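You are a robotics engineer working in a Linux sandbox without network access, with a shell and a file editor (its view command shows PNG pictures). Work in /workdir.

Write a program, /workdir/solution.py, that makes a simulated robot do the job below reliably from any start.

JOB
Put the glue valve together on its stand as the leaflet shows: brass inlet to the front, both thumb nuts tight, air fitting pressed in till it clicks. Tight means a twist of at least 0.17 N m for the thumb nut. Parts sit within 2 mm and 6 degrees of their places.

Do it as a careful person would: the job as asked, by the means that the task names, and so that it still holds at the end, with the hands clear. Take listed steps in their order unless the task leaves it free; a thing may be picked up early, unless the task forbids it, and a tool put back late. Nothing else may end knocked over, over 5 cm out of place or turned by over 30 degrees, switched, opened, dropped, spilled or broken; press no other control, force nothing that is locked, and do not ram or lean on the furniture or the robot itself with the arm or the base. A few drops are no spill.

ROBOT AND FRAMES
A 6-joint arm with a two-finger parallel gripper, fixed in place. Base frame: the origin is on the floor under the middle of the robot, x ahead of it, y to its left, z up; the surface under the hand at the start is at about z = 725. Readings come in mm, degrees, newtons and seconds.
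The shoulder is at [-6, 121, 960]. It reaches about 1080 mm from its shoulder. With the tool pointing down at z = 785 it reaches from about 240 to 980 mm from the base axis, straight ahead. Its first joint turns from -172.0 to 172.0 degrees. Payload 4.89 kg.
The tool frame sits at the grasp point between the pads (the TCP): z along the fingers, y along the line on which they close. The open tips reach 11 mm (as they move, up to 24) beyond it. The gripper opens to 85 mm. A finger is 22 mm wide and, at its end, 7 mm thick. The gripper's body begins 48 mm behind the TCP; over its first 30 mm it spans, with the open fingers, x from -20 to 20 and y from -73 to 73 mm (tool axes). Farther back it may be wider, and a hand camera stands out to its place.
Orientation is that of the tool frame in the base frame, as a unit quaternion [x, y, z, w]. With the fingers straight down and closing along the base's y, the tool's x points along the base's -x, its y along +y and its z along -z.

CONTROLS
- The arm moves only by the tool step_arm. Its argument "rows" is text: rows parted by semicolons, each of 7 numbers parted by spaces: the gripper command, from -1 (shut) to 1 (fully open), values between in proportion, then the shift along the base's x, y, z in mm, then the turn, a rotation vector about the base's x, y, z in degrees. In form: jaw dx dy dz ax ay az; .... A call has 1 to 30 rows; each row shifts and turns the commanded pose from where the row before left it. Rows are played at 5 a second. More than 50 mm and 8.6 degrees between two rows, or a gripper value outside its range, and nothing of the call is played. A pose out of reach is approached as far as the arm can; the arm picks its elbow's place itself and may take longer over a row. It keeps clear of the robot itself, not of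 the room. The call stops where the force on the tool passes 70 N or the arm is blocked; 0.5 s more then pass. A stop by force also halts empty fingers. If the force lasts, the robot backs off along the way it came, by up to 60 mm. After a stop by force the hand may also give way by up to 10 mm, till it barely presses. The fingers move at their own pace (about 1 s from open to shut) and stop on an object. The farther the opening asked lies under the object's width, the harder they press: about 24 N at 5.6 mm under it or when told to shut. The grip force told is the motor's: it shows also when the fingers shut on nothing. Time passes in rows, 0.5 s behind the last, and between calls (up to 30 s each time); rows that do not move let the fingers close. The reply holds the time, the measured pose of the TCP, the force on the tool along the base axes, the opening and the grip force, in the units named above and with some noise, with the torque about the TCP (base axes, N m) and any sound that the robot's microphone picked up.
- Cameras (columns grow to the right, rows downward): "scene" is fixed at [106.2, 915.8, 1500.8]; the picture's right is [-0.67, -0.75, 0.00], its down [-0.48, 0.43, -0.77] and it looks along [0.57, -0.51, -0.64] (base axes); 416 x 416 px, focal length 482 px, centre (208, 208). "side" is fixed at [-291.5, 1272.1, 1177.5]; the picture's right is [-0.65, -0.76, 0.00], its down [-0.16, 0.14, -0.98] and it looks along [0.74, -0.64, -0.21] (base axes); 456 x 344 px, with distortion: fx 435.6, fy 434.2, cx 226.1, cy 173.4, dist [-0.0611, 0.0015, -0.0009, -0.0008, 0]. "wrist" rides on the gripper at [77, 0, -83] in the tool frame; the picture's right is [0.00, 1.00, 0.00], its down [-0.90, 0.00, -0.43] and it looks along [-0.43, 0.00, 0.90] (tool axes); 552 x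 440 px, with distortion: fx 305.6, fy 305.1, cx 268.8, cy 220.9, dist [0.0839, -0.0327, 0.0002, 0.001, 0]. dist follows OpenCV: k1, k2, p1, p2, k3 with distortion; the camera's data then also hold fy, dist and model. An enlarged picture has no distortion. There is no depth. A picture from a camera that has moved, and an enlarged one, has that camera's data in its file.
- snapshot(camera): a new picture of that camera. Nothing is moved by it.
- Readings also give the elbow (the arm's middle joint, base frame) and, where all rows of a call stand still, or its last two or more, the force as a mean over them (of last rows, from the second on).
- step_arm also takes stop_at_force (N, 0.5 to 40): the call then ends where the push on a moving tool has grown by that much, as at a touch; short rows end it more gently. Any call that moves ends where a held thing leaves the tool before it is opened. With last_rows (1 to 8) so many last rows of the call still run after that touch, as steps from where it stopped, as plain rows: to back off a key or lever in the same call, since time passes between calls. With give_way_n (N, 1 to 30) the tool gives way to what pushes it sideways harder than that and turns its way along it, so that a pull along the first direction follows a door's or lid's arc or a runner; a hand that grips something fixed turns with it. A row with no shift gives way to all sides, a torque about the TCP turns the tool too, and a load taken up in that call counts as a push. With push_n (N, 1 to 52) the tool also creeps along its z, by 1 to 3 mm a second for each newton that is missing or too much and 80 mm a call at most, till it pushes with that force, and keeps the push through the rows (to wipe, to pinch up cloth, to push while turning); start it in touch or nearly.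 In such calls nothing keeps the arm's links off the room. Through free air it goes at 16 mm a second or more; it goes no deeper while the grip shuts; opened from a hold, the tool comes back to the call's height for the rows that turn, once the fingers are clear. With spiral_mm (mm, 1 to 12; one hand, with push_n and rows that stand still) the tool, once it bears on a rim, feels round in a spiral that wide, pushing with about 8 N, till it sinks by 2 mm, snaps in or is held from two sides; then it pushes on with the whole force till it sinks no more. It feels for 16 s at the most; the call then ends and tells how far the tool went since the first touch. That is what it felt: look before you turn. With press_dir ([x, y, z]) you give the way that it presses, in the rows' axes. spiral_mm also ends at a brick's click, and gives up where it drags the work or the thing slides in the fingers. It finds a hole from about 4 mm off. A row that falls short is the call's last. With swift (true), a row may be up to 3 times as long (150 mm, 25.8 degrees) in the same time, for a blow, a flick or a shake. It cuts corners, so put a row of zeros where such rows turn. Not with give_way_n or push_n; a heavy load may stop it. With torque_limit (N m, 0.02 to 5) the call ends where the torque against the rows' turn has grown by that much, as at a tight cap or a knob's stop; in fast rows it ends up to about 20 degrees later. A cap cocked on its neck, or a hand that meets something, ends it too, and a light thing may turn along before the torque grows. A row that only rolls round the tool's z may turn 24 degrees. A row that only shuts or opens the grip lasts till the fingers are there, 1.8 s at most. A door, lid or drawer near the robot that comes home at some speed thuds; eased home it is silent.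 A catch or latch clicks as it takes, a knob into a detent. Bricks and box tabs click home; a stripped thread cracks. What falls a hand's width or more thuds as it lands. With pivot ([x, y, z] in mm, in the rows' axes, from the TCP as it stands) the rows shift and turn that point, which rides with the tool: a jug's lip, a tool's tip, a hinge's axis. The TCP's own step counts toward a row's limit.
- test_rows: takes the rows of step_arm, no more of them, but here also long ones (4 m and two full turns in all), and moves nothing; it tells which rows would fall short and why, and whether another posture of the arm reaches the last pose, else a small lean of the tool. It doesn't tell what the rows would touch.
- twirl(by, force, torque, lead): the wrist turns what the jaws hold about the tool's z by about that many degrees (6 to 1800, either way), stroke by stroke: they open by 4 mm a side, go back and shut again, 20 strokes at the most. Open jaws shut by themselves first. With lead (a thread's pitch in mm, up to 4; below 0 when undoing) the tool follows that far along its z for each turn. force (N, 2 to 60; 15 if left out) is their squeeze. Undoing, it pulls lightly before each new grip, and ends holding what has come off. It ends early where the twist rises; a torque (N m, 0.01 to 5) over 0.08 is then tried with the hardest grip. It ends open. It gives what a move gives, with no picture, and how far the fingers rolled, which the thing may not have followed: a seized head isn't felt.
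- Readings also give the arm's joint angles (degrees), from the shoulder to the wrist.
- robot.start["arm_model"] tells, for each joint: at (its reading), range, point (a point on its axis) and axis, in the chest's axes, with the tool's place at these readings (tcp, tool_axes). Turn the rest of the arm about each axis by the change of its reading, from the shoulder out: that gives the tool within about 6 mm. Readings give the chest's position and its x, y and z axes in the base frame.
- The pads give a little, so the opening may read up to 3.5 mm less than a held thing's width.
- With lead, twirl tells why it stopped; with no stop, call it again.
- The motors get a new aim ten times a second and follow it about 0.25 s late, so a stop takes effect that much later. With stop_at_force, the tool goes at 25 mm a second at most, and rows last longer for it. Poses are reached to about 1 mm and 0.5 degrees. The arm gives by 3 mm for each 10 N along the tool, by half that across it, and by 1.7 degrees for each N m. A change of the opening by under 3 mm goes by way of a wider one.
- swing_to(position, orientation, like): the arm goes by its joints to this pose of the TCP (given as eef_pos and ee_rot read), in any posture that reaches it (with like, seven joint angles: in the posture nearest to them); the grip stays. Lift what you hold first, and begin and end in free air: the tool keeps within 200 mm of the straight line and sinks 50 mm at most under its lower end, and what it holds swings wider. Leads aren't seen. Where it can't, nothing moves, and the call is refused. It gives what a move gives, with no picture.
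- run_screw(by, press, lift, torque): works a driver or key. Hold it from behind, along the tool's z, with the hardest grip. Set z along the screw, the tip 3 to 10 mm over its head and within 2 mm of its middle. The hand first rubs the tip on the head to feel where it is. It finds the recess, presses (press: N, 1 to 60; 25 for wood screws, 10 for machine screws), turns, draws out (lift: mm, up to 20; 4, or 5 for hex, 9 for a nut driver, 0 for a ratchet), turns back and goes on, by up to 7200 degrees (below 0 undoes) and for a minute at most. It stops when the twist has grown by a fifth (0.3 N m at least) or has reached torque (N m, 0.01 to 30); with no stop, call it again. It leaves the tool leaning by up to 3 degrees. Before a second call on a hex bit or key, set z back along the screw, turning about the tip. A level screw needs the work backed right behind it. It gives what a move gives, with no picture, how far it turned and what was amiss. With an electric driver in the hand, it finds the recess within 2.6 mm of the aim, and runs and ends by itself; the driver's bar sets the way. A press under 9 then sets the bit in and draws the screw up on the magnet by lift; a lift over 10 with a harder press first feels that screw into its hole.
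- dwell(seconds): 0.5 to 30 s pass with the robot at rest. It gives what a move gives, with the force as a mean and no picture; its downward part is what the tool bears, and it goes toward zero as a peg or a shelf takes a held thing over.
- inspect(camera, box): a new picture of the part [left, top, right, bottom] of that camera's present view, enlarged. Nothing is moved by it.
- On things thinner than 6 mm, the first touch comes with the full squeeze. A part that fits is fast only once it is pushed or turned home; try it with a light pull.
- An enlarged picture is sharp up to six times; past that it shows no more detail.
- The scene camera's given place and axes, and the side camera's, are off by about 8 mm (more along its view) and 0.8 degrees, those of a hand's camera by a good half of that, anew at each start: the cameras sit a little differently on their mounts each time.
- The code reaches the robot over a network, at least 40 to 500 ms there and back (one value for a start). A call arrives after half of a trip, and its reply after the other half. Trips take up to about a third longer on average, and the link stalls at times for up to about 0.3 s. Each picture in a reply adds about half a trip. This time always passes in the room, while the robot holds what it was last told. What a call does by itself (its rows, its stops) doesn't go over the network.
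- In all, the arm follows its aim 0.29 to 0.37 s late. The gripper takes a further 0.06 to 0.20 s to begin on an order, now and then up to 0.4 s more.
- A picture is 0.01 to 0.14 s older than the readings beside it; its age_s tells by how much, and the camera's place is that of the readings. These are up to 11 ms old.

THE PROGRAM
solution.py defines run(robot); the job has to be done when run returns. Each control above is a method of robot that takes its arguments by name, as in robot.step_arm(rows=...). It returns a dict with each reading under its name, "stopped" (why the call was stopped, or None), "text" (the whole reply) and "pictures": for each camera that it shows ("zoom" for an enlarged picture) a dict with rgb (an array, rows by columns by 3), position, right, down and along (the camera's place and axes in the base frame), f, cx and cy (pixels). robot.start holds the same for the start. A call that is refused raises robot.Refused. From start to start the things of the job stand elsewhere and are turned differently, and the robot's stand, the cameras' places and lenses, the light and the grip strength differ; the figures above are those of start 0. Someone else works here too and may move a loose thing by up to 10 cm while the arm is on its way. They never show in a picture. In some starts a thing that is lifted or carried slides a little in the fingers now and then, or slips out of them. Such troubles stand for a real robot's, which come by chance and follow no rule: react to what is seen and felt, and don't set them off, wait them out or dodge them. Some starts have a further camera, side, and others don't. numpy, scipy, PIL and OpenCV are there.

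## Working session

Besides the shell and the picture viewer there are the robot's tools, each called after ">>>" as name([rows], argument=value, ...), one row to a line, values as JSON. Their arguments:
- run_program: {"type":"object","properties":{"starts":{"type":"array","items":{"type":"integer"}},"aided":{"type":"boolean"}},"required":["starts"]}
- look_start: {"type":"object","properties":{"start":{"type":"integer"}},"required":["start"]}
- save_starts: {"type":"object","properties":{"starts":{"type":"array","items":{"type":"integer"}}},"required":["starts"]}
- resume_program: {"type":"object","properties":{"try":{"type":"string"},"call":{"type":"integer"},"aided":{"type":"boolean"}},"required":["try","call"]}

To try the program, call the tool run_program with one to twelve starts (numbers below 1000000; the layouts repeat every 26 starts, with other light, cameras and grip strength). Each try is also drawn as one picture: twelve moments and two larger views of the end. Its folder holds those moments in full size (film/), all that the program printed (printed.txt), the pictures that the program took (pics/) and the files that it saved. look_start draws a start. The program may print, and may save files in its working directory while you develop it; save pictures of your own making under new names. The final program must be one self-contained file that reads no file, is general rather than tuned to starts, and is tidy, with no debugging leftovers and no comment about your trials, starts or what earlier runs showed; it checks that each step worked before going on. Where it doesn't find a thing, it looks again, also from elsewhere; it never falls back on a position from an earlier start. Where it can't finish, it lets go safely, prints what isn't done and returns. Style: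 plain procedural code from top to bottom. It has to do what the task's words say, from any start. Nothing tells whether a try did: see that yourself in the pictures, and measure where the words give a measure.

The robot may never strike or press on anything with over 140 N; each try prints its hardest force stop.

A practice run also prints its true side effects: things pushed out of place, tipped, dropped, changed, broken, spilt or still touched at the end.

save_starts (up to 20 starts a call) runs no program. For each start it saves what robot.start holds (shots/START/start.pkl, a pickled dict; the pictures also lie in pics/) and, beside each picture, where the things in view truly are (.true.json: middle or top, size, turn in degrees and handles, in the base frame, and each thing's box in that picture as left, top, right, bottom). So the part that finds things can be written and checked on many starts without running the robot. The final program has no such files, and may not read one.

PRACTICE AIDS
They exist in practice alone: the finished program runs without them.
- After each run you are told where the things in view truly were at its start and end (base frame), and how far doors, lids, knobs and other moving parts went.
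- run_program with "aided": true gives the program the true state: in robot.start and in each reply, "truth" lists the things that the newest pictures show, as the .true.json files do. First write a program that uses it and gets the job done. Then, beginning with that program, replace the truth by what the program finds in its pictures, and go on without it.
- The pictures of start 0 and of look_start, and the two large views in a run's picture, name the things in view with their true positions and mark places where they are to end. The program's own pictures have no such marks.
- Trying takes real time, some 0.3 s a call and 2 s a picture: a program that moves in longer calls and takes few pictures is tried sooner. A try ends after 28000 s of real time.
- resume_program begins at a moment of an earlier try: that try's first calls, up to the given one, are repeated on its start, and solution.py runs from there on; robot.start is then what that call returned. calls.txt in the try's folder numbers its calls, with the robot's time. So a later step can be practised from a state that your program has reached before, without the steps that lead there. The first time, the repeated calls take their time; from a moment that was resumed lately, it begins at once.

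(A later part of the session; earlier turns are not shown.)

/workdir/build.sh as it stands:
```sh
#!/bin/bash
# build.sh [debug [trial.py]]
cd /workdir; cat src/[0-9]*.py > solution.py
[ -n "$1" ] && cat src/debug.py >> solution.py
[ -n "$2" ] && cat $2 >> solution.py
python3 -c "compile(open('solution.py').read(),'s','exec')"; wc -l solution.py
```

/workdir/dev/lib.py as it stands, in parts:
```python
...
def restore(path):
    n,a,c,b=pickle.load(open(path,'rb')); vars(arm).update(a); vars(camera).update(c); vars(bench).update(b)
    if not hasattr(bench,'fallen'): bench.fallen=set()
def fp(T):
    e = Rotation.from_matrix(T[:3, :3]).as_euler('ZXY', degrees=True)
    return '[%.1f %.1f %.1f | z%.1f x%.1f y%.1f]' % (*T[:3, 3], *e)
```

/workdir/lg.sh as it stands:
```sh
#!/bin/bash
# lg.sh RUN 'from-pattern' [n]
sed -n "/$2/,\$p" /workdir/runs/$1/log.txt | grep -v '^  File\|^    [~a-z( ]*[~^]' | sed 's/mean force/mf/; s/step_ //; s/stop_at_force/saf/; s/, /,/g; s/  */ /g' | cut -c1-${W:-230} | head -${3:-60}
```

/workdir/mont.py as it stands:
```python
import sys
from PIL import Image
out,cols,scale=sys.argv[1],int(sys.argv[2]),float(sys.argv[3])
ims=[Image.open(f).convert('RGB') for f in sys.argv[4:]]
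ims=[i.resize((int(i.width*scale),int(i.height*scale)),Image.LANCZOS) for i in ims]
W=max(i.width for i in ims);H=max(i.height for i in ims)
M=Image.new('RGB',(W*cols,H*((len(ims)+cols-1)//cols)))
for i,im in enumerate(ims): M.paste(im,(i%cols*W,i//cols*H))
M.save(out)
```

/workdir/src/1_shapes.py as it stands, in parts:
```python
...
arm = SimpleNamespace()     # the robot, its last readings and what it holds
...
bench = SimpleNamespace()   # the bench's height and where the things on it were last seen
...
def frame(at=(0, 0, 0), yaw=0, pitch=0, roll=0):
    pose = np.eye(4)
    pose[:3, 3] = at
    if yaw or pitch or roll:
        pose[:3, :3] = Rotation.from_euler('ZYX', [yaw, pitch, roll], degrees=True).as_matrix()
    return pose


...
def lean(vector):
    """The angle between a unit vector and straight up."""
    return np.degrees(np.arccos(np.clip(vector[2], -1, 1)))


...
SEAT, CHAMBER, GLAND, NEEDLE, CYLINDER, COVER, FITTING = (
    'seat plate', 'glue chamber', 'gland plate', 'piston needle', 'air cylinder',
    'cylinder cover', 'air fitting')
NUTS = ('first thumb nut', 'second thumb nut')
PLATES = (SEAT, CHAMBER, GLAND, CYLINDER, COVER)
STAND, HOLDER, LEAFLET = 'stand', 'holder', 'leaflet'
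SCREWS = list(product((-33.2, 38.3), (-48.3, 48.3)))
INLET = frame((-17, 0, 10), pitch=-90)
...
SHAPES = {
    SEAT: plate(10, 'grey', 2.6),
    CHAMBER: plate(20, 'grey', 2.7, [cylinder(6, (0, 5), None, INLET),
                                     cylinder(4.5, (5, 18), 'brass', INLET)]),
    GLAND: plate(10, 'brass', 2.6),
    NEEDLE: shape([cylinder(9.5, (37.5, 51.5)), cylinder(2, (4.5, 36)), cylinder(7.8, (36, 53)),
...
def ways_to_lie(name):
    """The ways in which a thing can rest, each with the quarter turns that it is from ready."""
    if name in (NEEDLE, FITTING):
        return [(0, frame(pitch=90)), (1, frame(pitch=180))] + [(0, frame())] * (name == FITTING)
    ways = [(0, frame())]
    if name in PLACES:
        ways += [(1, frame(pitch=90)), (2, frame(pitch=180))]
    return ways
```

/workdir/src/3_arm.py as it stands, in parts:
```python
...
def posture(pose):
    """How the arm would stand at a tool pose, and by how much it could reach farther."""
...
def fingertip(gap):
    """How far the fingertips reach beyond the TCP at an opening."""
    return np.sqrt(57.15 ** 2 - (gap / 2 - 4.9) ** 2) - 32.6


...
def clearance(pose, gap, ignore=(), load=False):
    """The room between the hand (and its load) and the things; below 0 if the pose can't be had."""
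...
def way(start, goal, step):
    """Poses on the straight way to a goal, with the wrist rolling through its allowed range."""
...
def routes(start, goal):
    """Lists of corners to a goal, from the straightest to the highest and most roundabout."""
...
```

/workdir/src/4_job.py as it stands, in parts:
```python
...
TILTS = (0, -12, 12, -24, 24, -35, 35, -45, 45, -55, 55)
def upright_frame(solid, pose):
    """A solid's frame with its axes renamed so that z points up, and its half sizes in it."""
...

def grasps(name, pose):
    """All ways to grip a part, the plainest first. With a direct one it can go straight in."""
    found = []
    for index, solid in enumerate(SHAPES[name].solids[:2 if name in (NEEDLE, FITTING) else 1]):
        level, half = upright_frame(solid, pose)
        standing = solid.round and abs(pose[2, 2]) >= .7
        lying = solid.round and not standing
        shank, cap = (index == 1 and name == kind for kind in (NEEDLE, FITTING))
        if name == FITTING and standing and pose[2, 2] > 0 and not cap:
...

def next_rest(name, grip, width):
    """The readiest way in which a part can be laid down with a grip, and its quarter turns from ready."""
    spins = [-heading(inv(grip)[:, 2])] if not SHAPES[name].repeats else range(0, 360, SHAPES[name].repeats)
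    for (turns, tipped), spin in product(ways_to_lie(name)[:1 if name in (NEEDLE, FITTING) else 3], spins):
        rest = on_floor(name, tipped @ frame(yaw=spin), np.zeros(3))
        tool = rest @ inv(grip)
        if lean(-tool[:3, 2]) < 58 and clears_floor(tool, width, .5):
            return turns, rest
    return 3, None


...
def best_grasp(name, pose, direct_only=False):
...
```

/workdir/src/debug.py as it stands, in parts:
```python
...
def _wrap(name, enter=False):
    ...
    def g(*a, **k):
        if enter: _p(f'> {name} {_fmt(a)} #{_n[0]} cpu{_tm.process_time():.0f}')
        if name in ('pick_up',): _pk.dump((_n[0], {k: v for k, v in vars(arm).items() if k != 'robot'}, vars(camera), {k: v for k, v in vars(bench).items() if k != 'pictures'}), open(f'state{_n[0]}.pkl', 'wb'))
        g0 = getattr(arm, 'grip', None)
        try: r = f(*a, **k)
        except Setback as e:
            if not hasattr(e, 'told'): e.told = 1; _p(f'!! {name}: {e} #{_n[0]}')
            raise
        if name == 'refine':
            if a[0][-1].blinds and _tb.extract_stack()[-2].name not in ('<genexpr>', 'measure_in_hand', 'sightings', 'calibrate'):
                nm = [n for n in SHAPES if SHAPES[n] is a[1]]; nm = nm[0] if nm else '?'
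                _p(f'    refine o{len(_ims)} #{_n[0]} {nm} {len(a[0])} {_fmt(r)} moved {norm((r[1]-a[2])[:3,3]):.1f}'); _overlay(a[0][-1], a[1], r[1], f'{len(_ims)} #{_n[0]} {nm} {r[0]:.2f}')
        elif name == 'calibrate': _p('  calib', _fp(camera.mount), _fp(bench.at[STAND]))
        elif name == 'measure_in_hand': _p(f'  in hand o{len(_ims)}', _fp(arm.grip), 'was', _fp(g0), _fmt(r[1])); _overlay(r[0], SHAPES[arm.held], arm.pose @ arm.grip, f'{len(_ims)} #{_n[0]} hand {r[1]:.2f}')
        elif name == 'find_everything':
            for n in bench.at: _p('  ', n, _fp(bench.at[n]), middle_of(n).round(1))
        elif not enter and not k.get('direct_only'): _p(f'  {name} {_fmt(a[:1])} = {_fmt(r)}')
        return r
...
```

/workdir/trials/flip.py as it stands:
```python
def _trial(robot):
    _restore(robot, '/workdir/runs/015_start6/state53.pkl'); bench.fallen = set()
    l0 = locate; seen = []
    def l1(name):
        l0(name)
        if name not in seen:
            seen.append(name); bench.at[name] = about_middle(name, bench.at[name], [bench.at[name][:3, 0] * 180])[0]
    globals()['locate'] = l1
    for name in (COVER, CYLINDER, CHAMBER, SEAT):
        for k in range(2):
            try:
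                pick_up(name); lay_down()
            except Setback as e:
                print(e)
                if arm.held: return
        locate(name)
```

```bash
cd /workdir && sed -n '/pick_up (air cyl/,/pick_up (cylinder cover/p' runs/019_start2/log.txt | grep -v '^      #' | cut -c1-150; python3 mont.py pics/a.png 4 .9 runs/019_start2/o0{45,47,50,52,54,56,58,60,62,64,66,67}.jpg; cat shots/2/pics/000_scene.true.json | head -40
```

```text
> pick_up (air cylinder) #280 cpu41
    refine o44 #283 air cylinder 1 (0.94,[551.8 296.2 724.7 | z21.8 x0.0 y-0.0]) moved 0.4
    refine o45 #283 air cylinder 1 (0.93,[553.5 296.1 723.7 | z22.1 x-2.6 y-4.9]) moved 2.3
    refine o46 #286 air cylinder 2 (0.92,[551.8 296.3 724.7 | z21.9 x-0.0 y-0.0]) moved 0.4
    refine o47 #286 air cylinder 2 (0.93,[552.0 296.4 724.5 | z21.8 x-0.1 y-0.6]) moved 0.6
  measure (air cylinder) = True
  best_grasp (air cylinder) = grasp[551.8 296.3 757.9 | z-68.1 x0.0 y180.0] w34.0 gap50.0 direct=True cost0 spare355
    refine o48 #290 air cylinder 1 (0.92,[551.8 296.8 724.7 | z22.0 x-0.0 y-0.0]) moved 0.5
  last_look (air cylinder) = [0.0 0.5 0.0 | z-0.0 x0.0 y0.0]
!! pick_up: the air cylinder left the fingers #296
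> recover () #296 cpu42
> pick_up (air cylinder) #298 cpu42
  note_sightings ((.)) = (air cylinder,cylinder cover)
    refine o49 #305 air cylinder 1 (0.95,[550.9 296.8 746.7 | z22.2 x-0.0 y-180.0]) moved 0.5
    refine o50 #305 air cylinder 1 (0.93,[551.0 296.9 745.0 | z22.2 x0.0 y173.5]) moved 1.7
    refine o51 #308 air cylinder 2 (0.93,[551.6 296.9 746.7 | z22.1 x0.0 y-180.0]) moved 0.8
    refine o52 #308 air cylinder 2 (0.93,[551.6 296.9 746.7 | z22.1 x0.0 y-179.5]) moved 0.8
  measure (air cylinder) = True
  best_grasp (air cylinder) = grasp[549.6 296.1 746.7 | z22.1 x0.0 y145.0] w74.0 gap85 direct=False cost59 spare475
    refine o53 #311 air cylinder 1 (0.90,[551.2 296.3 746.7 | z22.5 x0.0 y180.0]) moved 0.7
  last_look (air cylinder) = [-0.4 -0.6 -0.0 | z-0.0 x0.0 y0.0]
> lay_down () #315 cpu43
  best_grasp (air cylinder) = grasp[509.6 326.1 758.7 | z90.0 x0.0 y145.0] w74.0 gap85 direct=False cost62 spare446
  in hand o54 [-1.6 -0.0 2.3 | z-0.2 x-0.2 y34.3] was [-1.1 -0.3 2.2 | z-0.3 x-0.3 y34.9] 0.82
> recover () #324 cpu44
> pick_up (air cylinder) #325 cpu44
    refine o55 #328 air cylinder 1 (0.93,[510.2 344.5 741.7 | z90.4 x-0.0 y-90.0]) moved 0.4
    refine o56 #328 air cylinder 1 (0.46,[509.8 346.8 741.4 | z90.1 x2.0 y-99.8]) moved 2.8
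    refine o57 #331 air cylinder 2 (0.87,[509.9 344.4 741.7 | z90.2 x0.0 y-90.0]) moved 0.6
    refine o58 #331 air cylinder 2 (0.87,[509.9 344.5 741.4 | z90.2 x0.1 y-90.2]) moved 0.7
  measure (air cylinder) = True
  best_grasp (air cylinder) = grasp[510.0 325.8 758.7 | z90.2 x0.0 y145.0] w74.0 gap85 direct=False cost62 spare446
    refine o59 #334 air cylinder 1 (0.78,[510.2 344.3 741.7 | z89.8 x0.0 y-90.0]) moved 0.4
  last_look (air cylinder) = [0.3 -0.1 -0.0 | z-0.0 x0.0 y0.0]
> lay_down () #338 cpu44
  in hand o60 [-4.7 -0.0 25.4 | z0.0 x0.1 y124.3] was [-4.6 -0.9 25.7 | z-0.0 x0.0 y125.1] 0.92
> recover () #347 cpu45
> pick_up (air cylinder) #348 cpu45
    refine o61 #351 air cylinder 1 (0.94,[509.3 334.1 724.7 | z89.8 x-0.0 y0.0]) moved 0.5
    refine o62 #351 air cylinder 1 (0.94,[510.0 333.7 724.4 | z89.7 x-2.5 y1.0]) moved 0.9
    refine o63 #354 air cylinder 2 (0.94,[509.3 334.4 724.7 | z90.1 x0.0 y-0.0]) moved 0.3
    refine o64 #354 air cylinder 2 (0.94,[509.3 334.5 724.3 | z90.1 x-0.0 y-0.0]) moved 0.4
  measure (air cylinder) = True
  best_grasp (air cylinder) = grasp[509.3 334.4 757.9 | z0.1 x0.0 y-180.0] w34.0 gap50.0 direct=True cost0 spare369
    refine o65 #358 air cylinder 1 (0.90,[509.2 334.9 724.7 | z90.1 x-0.0 y-0.0]) moved 0.5
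  last_look (air cylinder) = [-0.1 0.5 0.0 | z-0.0 x0.0 y0.0]
> put_plate (air cylinder) #361 cpu45
  in hand o66 [0.6 0.1 33.4 | z-90.2 x0.6 y179.6] was [0.8 0.9 33.5 | z-90.1 x0.0 y179.7] 0.88
    refine o67 #381 air cylinder 1 (0.93,[670.3 390.7 799.6 | z0.5 x0.8 y-0.5]) moved 1.4
  is_in_place (air cylinder) = True
> pick_up (cylinder cover) #381 cpu46
{"time_s": 0.0, "things": [{"name": "seat plate", "centre": [596.0, 493.0, 730.0], "size": [74.0, 34.0, 10.0], "yaw": -20.0, "tilt": 0, "foot_top_z": [725.0, 735.0], "box": [152, 248, 181, 276]}, {"name": "glue chamber", "centre": [766.0, 381.0, 735.0], "size": [74.0, 52.0, 20.0], "yaw": -150.0, "tilt": 0, "foot_top_z": [725.0, 745.0], "box": [125, 194, 156, 212]}, {"name": "gland plate", "centre": [645.0, 765.0, 730.0], "size": [74.0, 34.0, 10.0], "yaw": -30.0, "tilt": 0, "foot_top_z": [725.0, 735.0], "box": [60, 318, 86, 353]}, {"name": "air cylinder", "centre": [552.0, 297.0, 736.0], "size": [74.0, 34.0, 22.0], "yaw": -68.0, "tilt": 0, "foot_top_z": [725.0, 747.0], "box": [217, 203, 235, 232]}, {"name": "cylinder cover", "centre": [505.0, 167.0, 730.0], "size": [74.0, 34.0, 10.0], "yaw": 67.0, "tilt": 0, "foot_top_z": [725.0, 735.0], "box": [252, 186, 282, 207]}, {"name": "piston needle", "centre": [590.0, 123.0, 734.0], "size": [19.0, 19.0, 53.0], "yaw": 30.0, "tilt": 90, "foot_top_z": [725.0, 744.0], "box": [245, 165, 252, 180]}, {"name": "thumb nut", "centre": [592.0, 660.0, 733.0], "size": [25.0, 25.0, 16.0], "yaw": -4.0, "tilt": 0, "foot_top_z": [725.0, 741.0], "box": [117, 305, 129, 317]}, {"name": "thumb nut", "centre": [527.0, 581.0, 733.0], "size": [25.0, 25.0, 16.0], "yaw": -135.0, "tilt": 0, "foot_top_z": [725.0, 741.0], "box": [162, 293, 173, 305]}, {"name": "air fitting", "centre": [710.0, 250.0, 774.0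], "size": [16.0, 16.0, 36.0], "yaw": 0.0, "tilt": 0, "foot_top_z": [756.0, 792.0], "box": [183, 166, 189, 177]}]}
```

View /workdir/pics/a.png

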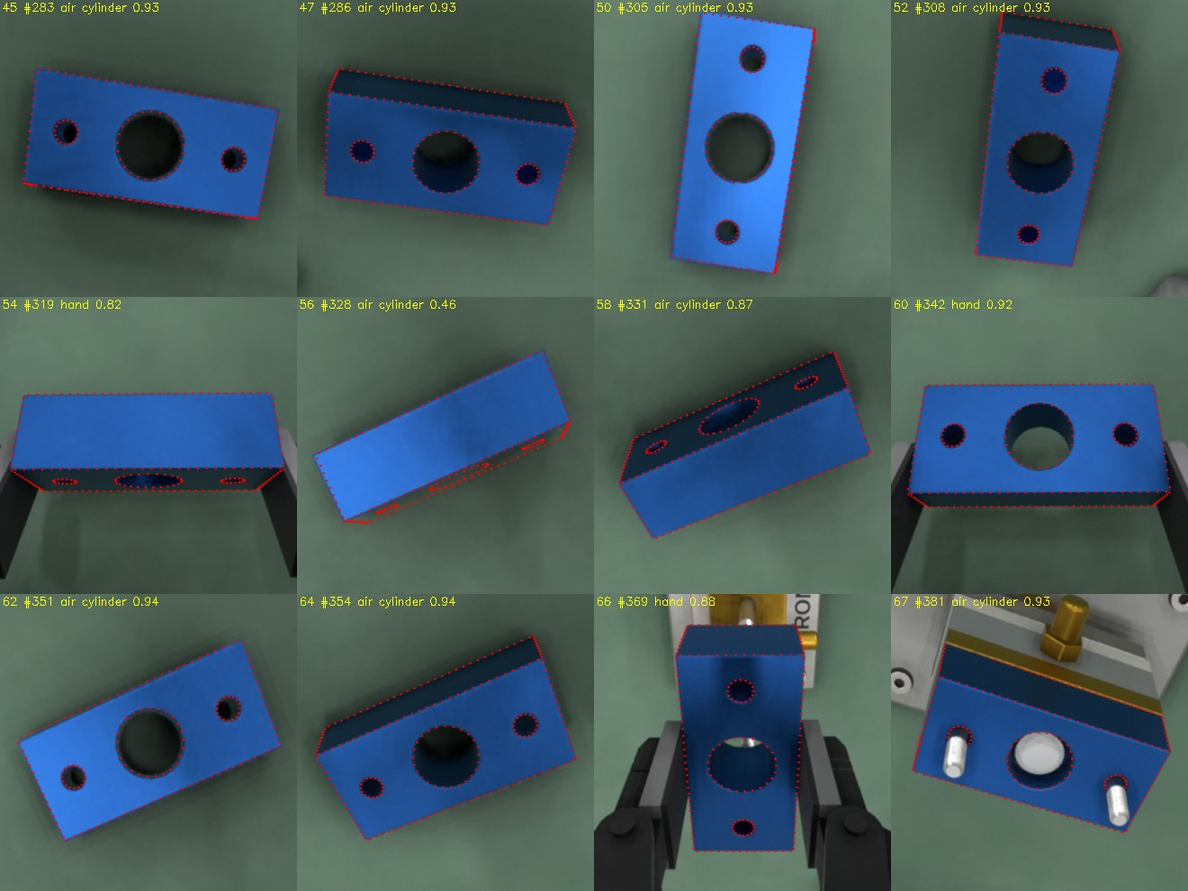

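```bash
cd /workdir && python3 - <<'EOF'
import re
s=open('src/4_job.py').read()
old=s[s.index("def grasps(name, pose):"):s.index("def next_rest(")]
new='''def finger_places(length):
    """Tilts of the hand, each with where along a side of this length the pad's lowest corner goes."""
    shifts = (0, -21, 21, -30, 30) if length > 70 else (0, -8, 8) if length > 30 else (0, -5.5, 5.5)
    places = list(product(TILTS, shifts))
    if length < 30:
        places += [(tilt, np.sign(tilt) * (length / 2 - 1.5 - 22 * np.cos(np.radians(tilt))))
                   for tilt in TILTS if abs(tilt) > 30]
    return places


def grasps(name, pose):
    """All ways to grip a part, the plainest first. With a direct one it can go straight in."""
    found = []
    for index, solid in enumerate(SHAPES[name].solids[:2 if name in PINS else 1]):
        level, half = upright_frame(solid, pose)
        standing = solid.round and abs(pose[2, 2]) >= .7
        lying = solid.round and not standing
        shank, cap = (index == 1 and name == kind for kind in PINS)
        if name == FITTING and cap != (standing and pose[2, 2] > 0):
            continue
        for yaw in range(0, 360, 15 if standing else 180 if lying else 90):
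            length, width = 2 * half[[1, 0] if yaw % 180 == 90 else [0, 1]]
            rolls = (0, -15, 15, -30, 30) if lying else (0,)
            for roll, (tilt, shift), less in product(rolls, finger_places(length), (0, 2.5)):
                slant = 11 * np.sin(np.radians(tilt))
                depth = 8 if shank else 7 if cap else min(2 * half[2] - 1.5, 22 if lying else 12 + abs(slant))
                tips = frame((shift + slant, 0, half[2] - depth + less + abs(slant)), pitch=180 - tilt)
                base = level @ frame(yaw=yaw, roll=roll)
                tool = base @ tips @ frame((0, 0, -fingertip(width)))
                way_in = -pose[:3, 2] @ tool[:3, :3]
                if name in PINS and lying:
                    direct = abs(lean(way_in) - 45) < 1 and way_in[0] > 0 and not shank
                else:
                    direct = lean(way_in) < 1 and width < 40 and abs(shift) < (1 if standing else 25)
                cost = abs(tilt) / 4 + abs(roll) / 2 + abs(shift) / 2 + 3 * less + 15 * shank
                found.append(SimpleNamespace(pose=tool, above=frame(45 * base[:3, 2]) @ tool, width=width,
                                             direct=direct, cost=cost + 50 * (not direct)))
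    return sorted(found, key=lambda grasp: grasp.cost)


'''
s=s.replace(old,new)
s=s.replace("[:1 if name in (NEEDLE, FITTING) else 3]","[:1 if name in PINS else 3]")
open('src/4_job.py','w').write(s)
s=open('src/1_shapes.py').read()
s=s.replace("PLATES = (SEAT, CHAMBER, GLAND, CYLINDER, COVER)\n","PLATES = (SEAT, CHAMBER, GLAND, CYLINDER, COVER)\nPINS = (NEEDLE, FITTING)\n").replace("if name in (NEEDLE, FITTING):","if name in PINS:")
open('src/1_shapes.py','w').write(s)
s=open('src/debug.py').read()
s=s.replace("elif not enter and not k.get('direct_only')","elif not enter and 'direct_only' not in k")
open('src/debug.py','w').write(s)
EOF
sed -i 's/(COVER, CYLINDER, CHAMBER, SEAT)/(COVER, GLAND, CHAMBER, SEAT)/' trials/flip.py; ./build.sh debug trials/flip.py
```

```text
1361 solution.py
```

>>> resume_program(try="runs/015_start6", call=53, aided=true)

```text
start 6: the program ran to its end; ended at 359 s after 184 calls; force stops 0; side effects: none; picture: runs/021_start6/film.png
truly, at the start (base frame, mm): seat plate middle [627.0, 711.0, 730.0], turned -49.0 degrees; glue chamber middle [505.0, 423.0, 735.0], turned -94.0 degrees; gland plate middle [707.0, 526.0, 730.0], turned 178.0 degrees; air cylinder middle [632.0, 110.0, 736.0], turned 151.0 degrees; cylinder cover middle [537.0, 300.0, 730.0], turned -52.0 degrees; piston needle middle [615.0, 361.0, 734.0], turned -163.0 degrees; thumb nut middle [660.0, 599.0, 733.0], turned 6.0 degrees; thumb nut middle [483.0, 553.0, 733.0], turned -119.0 degrees; air fitting middle [710.0, 200.0, 774.0], turned 0.0 degrees
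truly, at the end (base frame, mm): 
no free way was found
```

```bash
cd /workdir && grep -v '^      #\|refine\|last_look\|measure (' runs/$(ls runs | tail -1)/log.txt | cut -c1-150
```

```text
> pick_up (cylinder cover) #53 cpu0
  best_grasp (cylinder cover) = grasp[535.8 298.2 744.6 | z37.9 x0.0 y144.9] w74.0 gap85 direct=False cost59 spare490
> lay_down () #66 cpu1
  in hand o5 [3.9 0.2 9.8 | z179.5 x-0.1 y-35.1] was [4.3 -0.0 9.8 | z179.5 x0.0 y-35.0] 0.80
> pick_up (cylinder cover) #75 cpu2
  best_grasp (cylinder cover) = grasp[503.3 270.7 759.0 | z120.2 x-0.0 y145.0] w74.0 gap85 direct=False cost66 spare391
> lay_down () #88 cpu2
  in hand o11 [-8.3 0.1 26.1 | z-179.9 x-0.0 y-125.4] was [-8.1 1.0 26.5 | z-179.8 x0.1 y-124.8] 0.84
> pick_up (gland plate) #103 cpu3
  best_grasp (gland plate) = grasp[707.4 523.5 744.6 | z88.4 x-0.2 y144.9] w74.0 gap85 direct=False cost59 spare173
> lay_down () #116 cpu4
  in hand o21 [2.5 0.2 8.8 | z179.9 x0.2 y-35.1] was [2.6 -0.5 9.4 | z179.8 x0.2 y-35.1] 0.84
> pick_up (gland plate) #125 cpu4
  best_grasp (gland plate) = grasp[641.0 484.9 759.0 | z119.8 x-0.0 y145.0] w74.0 gap85 direct=False cost66 spare181
!! pick_up: no free way was found #131
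> pick_up (glue chamber) #137 cpu7
  best_grasp (glue chamber) = grasp[512.4 422.2 744.8 | z-4.4 x0.2 y145.0] w74.0 gap85 direct=False cost59 spare383
> lay_down () #150 cpu8
  in hand o35 [-1.6 0.2 6.8 | z179.7 x-0.2 y-47.7] was [-1.4 0.9 1.7 | z179.9 x-0.1 y-35.0] 0.81
> pick_up (glue chamber) #159 cpu8
  best_grasp (glue chamber) = grasp[484.5 425.2 759.0 | z59.9 x0.0 y145.0] w74.0 gap85 direct=False cost62 spare450
> lay_down () #172 cpu9
  in hand o41 [-3.4 0.3 23.9 | z179.8 x0.0 y-124.1] was [-3.5 -0.5 24.6 | z179.5 x0.0 y-125.0] 0.85
> pick_up (seat plate) #187 cpu9
  best_grasp (seat plate) = grasp[624.9 709.3 745.2 | z41.1 x0.0 y144.8] w74.0 gap85 direct=False cost59 spare134
> lay_down () #200 cpu10
  in hand o51 [2.7 0.2 9.5 | z179.9 x0.1 y-35.1] was [3.2 -0.1 9.1 | z180.0 x0.3 y-35.0] 0.87
> pick_up (seat plate) #209 cpu10
  best_grasp (seat plate) = grasp[481.6 622.8 759.0 | z120.4 x-0.0 y145.0] w74.0 gap85 direct=False cost66 spare224
> lay_down () #222 cpu11
  in hand o57 [-8.1 0.1 26.0 | z-179.8 x-0.4 y-124.3] was [-8.2 0.7 26.7 | z-179.9 x-0.2 y-124.7] 0.96
end cpu 11.92239248
```

```bash
cd /workdir && python3 mont.py pics/a.png 4 .9 runs/021_start6/o0{02,11,12,14,18,24,32,44,48,57,58,60}.jpg
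```

```text
(no output)
```

View /workdir/pics/a.png

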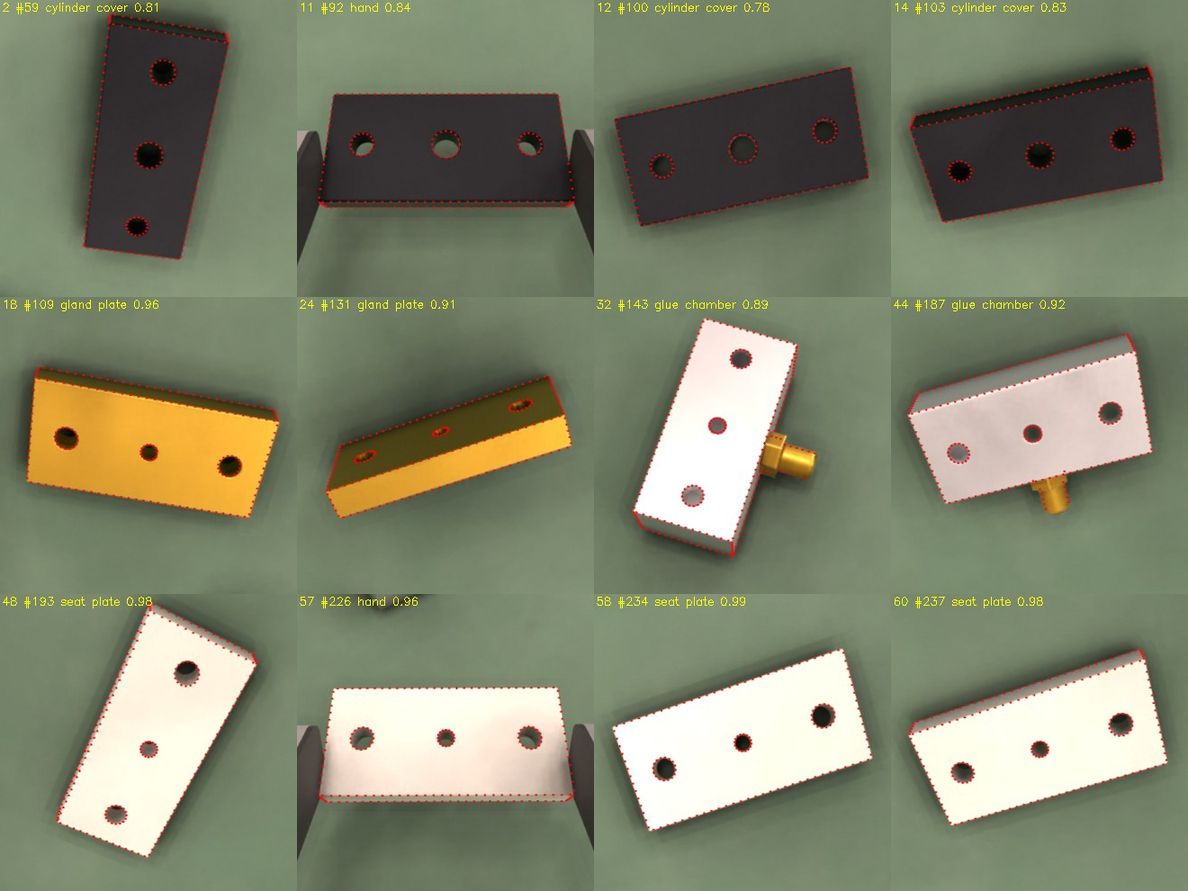

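```bash
cd /workdir && W=200 ./lg.sh 021_start6 'pick_up (gland plate) #125' 14 | grep -v refine; cat > dev/t2.py <<'EOF'
exec(open('/workdir/dev/lib.py').read())
restore('runs/021_start6/state137.pkl')
g=best_grasp(GLAND,bench.at[GLAND]); print(fp(g.pose),fp(arm.pose)); arm.gap=85
print(posture(g.above).roll,posture(g.above).spare,clearance(g.above,85),posture(arm.pose).roll)
for c in list(routes(arm.pose,g.above))[:7]:
    legs=[(a,b) for a,b in zip([arm.pose,*c],c)]
    print([(round(clearance(p,85)),round(posture(p).roll)) for l in legs for p in way(*l,30)[1:]])
EOF
python3 dev/t2.py
```

```text
> pick_up (gland plate) #125 cpu4
 #126 10x d[-5. 47.1 66.3] -> [619.8,558.2,857.6] F[-0.1,-0.4,0.3] T[-0.02,-0.01,-0.03] gap85.3 g0.1 
 #127 1x d[0. 0. 0.] -> [619.8,558.2,857.6] F[0.2,0.3,-0.4] T[0.04,0.0,0.02] gap85.3 g0.1 mf: [0.15,-0.16,-0.09]
 #129 5x d[ 11.3 -51.2 13.4] -> [631.0,507.9,870.8] F[1.3,1.2,0.8] T[0.0,0.0,0.0] gap85.3 g0.0 
 #130 1x d[0. 0. 0.] -> [631.0,508.0,870.8] F[-0.8,0.5,-1.1] T[0.01,-0.02,-0.02] gap85.3 g0.0 mf: [-0.38,-0.04,-0.12]
 measure (gland plate) = True
 best_grasp (gland plate) = grasp[641.0 484.9 759.0 | z119.8 x-0.0 y145.0] w74.0 gap85 direct=False cost66 spare181
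!! pick_up: no free way was found #131
 #132 5x d[ -9.7 49.9 -14.2] -> [621.0,558.2,856.6] F[-0.4,0.1,0.3] T[0.0,0.01,-0.01] gap85.3 g0.0 
 #133 1x d[0. 0. 0.] -> [621.1,558.1,856.8] F[0.5,-0.1,-0.3] T[0.02,0.02,0.0] gap85.3 g0.0 mf: [0.08,-0.12,-0.08]
[641.2 484.8 759.0 | z119.8 x-0.0 y145.0] [630.9 506.1 871.0 | z101.1 x-0.1 y168.5]
-103.26701783150479 178.54738207364574 14.048988556996846 -72.87428745379526
[(30, -78), (30, -82), (29, -87), (9, -93), (9, -98), (14, -103)]
[(30, -73), (30, -78), (30, -82), (30, -87), (16, -93), (9, -98), (14, -103), (14, -103)]
[(30, -73), (30, -78), (30, -82), (30, -87), (30, -93), (30, -98), (25, -103), (14, -103), (14, -103)]
[(30, -73), (30, -78), (30, -82), (30, -87), (30, -93), (30, -98), (30, -103), (30, -103), (21, -103), (14, -103), (14, -103)]
[(30, -73), (30, -73), (30, -73), (30, -78), (30, -82), (30, -87), (30, -93), (30, -98), (30, -103), (30, -103), (30, -103), (29, -103), (14, -103), (14, -103)]
[(30, -73), (30, -73), (30, -73), (30, -73), (30, -73), (30, -78), (30, -82), (30, -87), (30, -93), (30, -98), (30, -103), (30, -103), (30, -103), (30, -103), (30, -103), (30, -103), (14, -103), (14, -103)]
[(30, -73), (30, -73), (30, -73), (30, -73), (30, -73), (30, -73), (30, -73), (30, -78), (30, -82), (30, -87), (30, -93), (30, -98), (30, -103), (30, -103), (30, -103), (30, -103), (30, -103), (30, -103), (30, -103), (30, -103), (14, -103), (14, -103)]
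```

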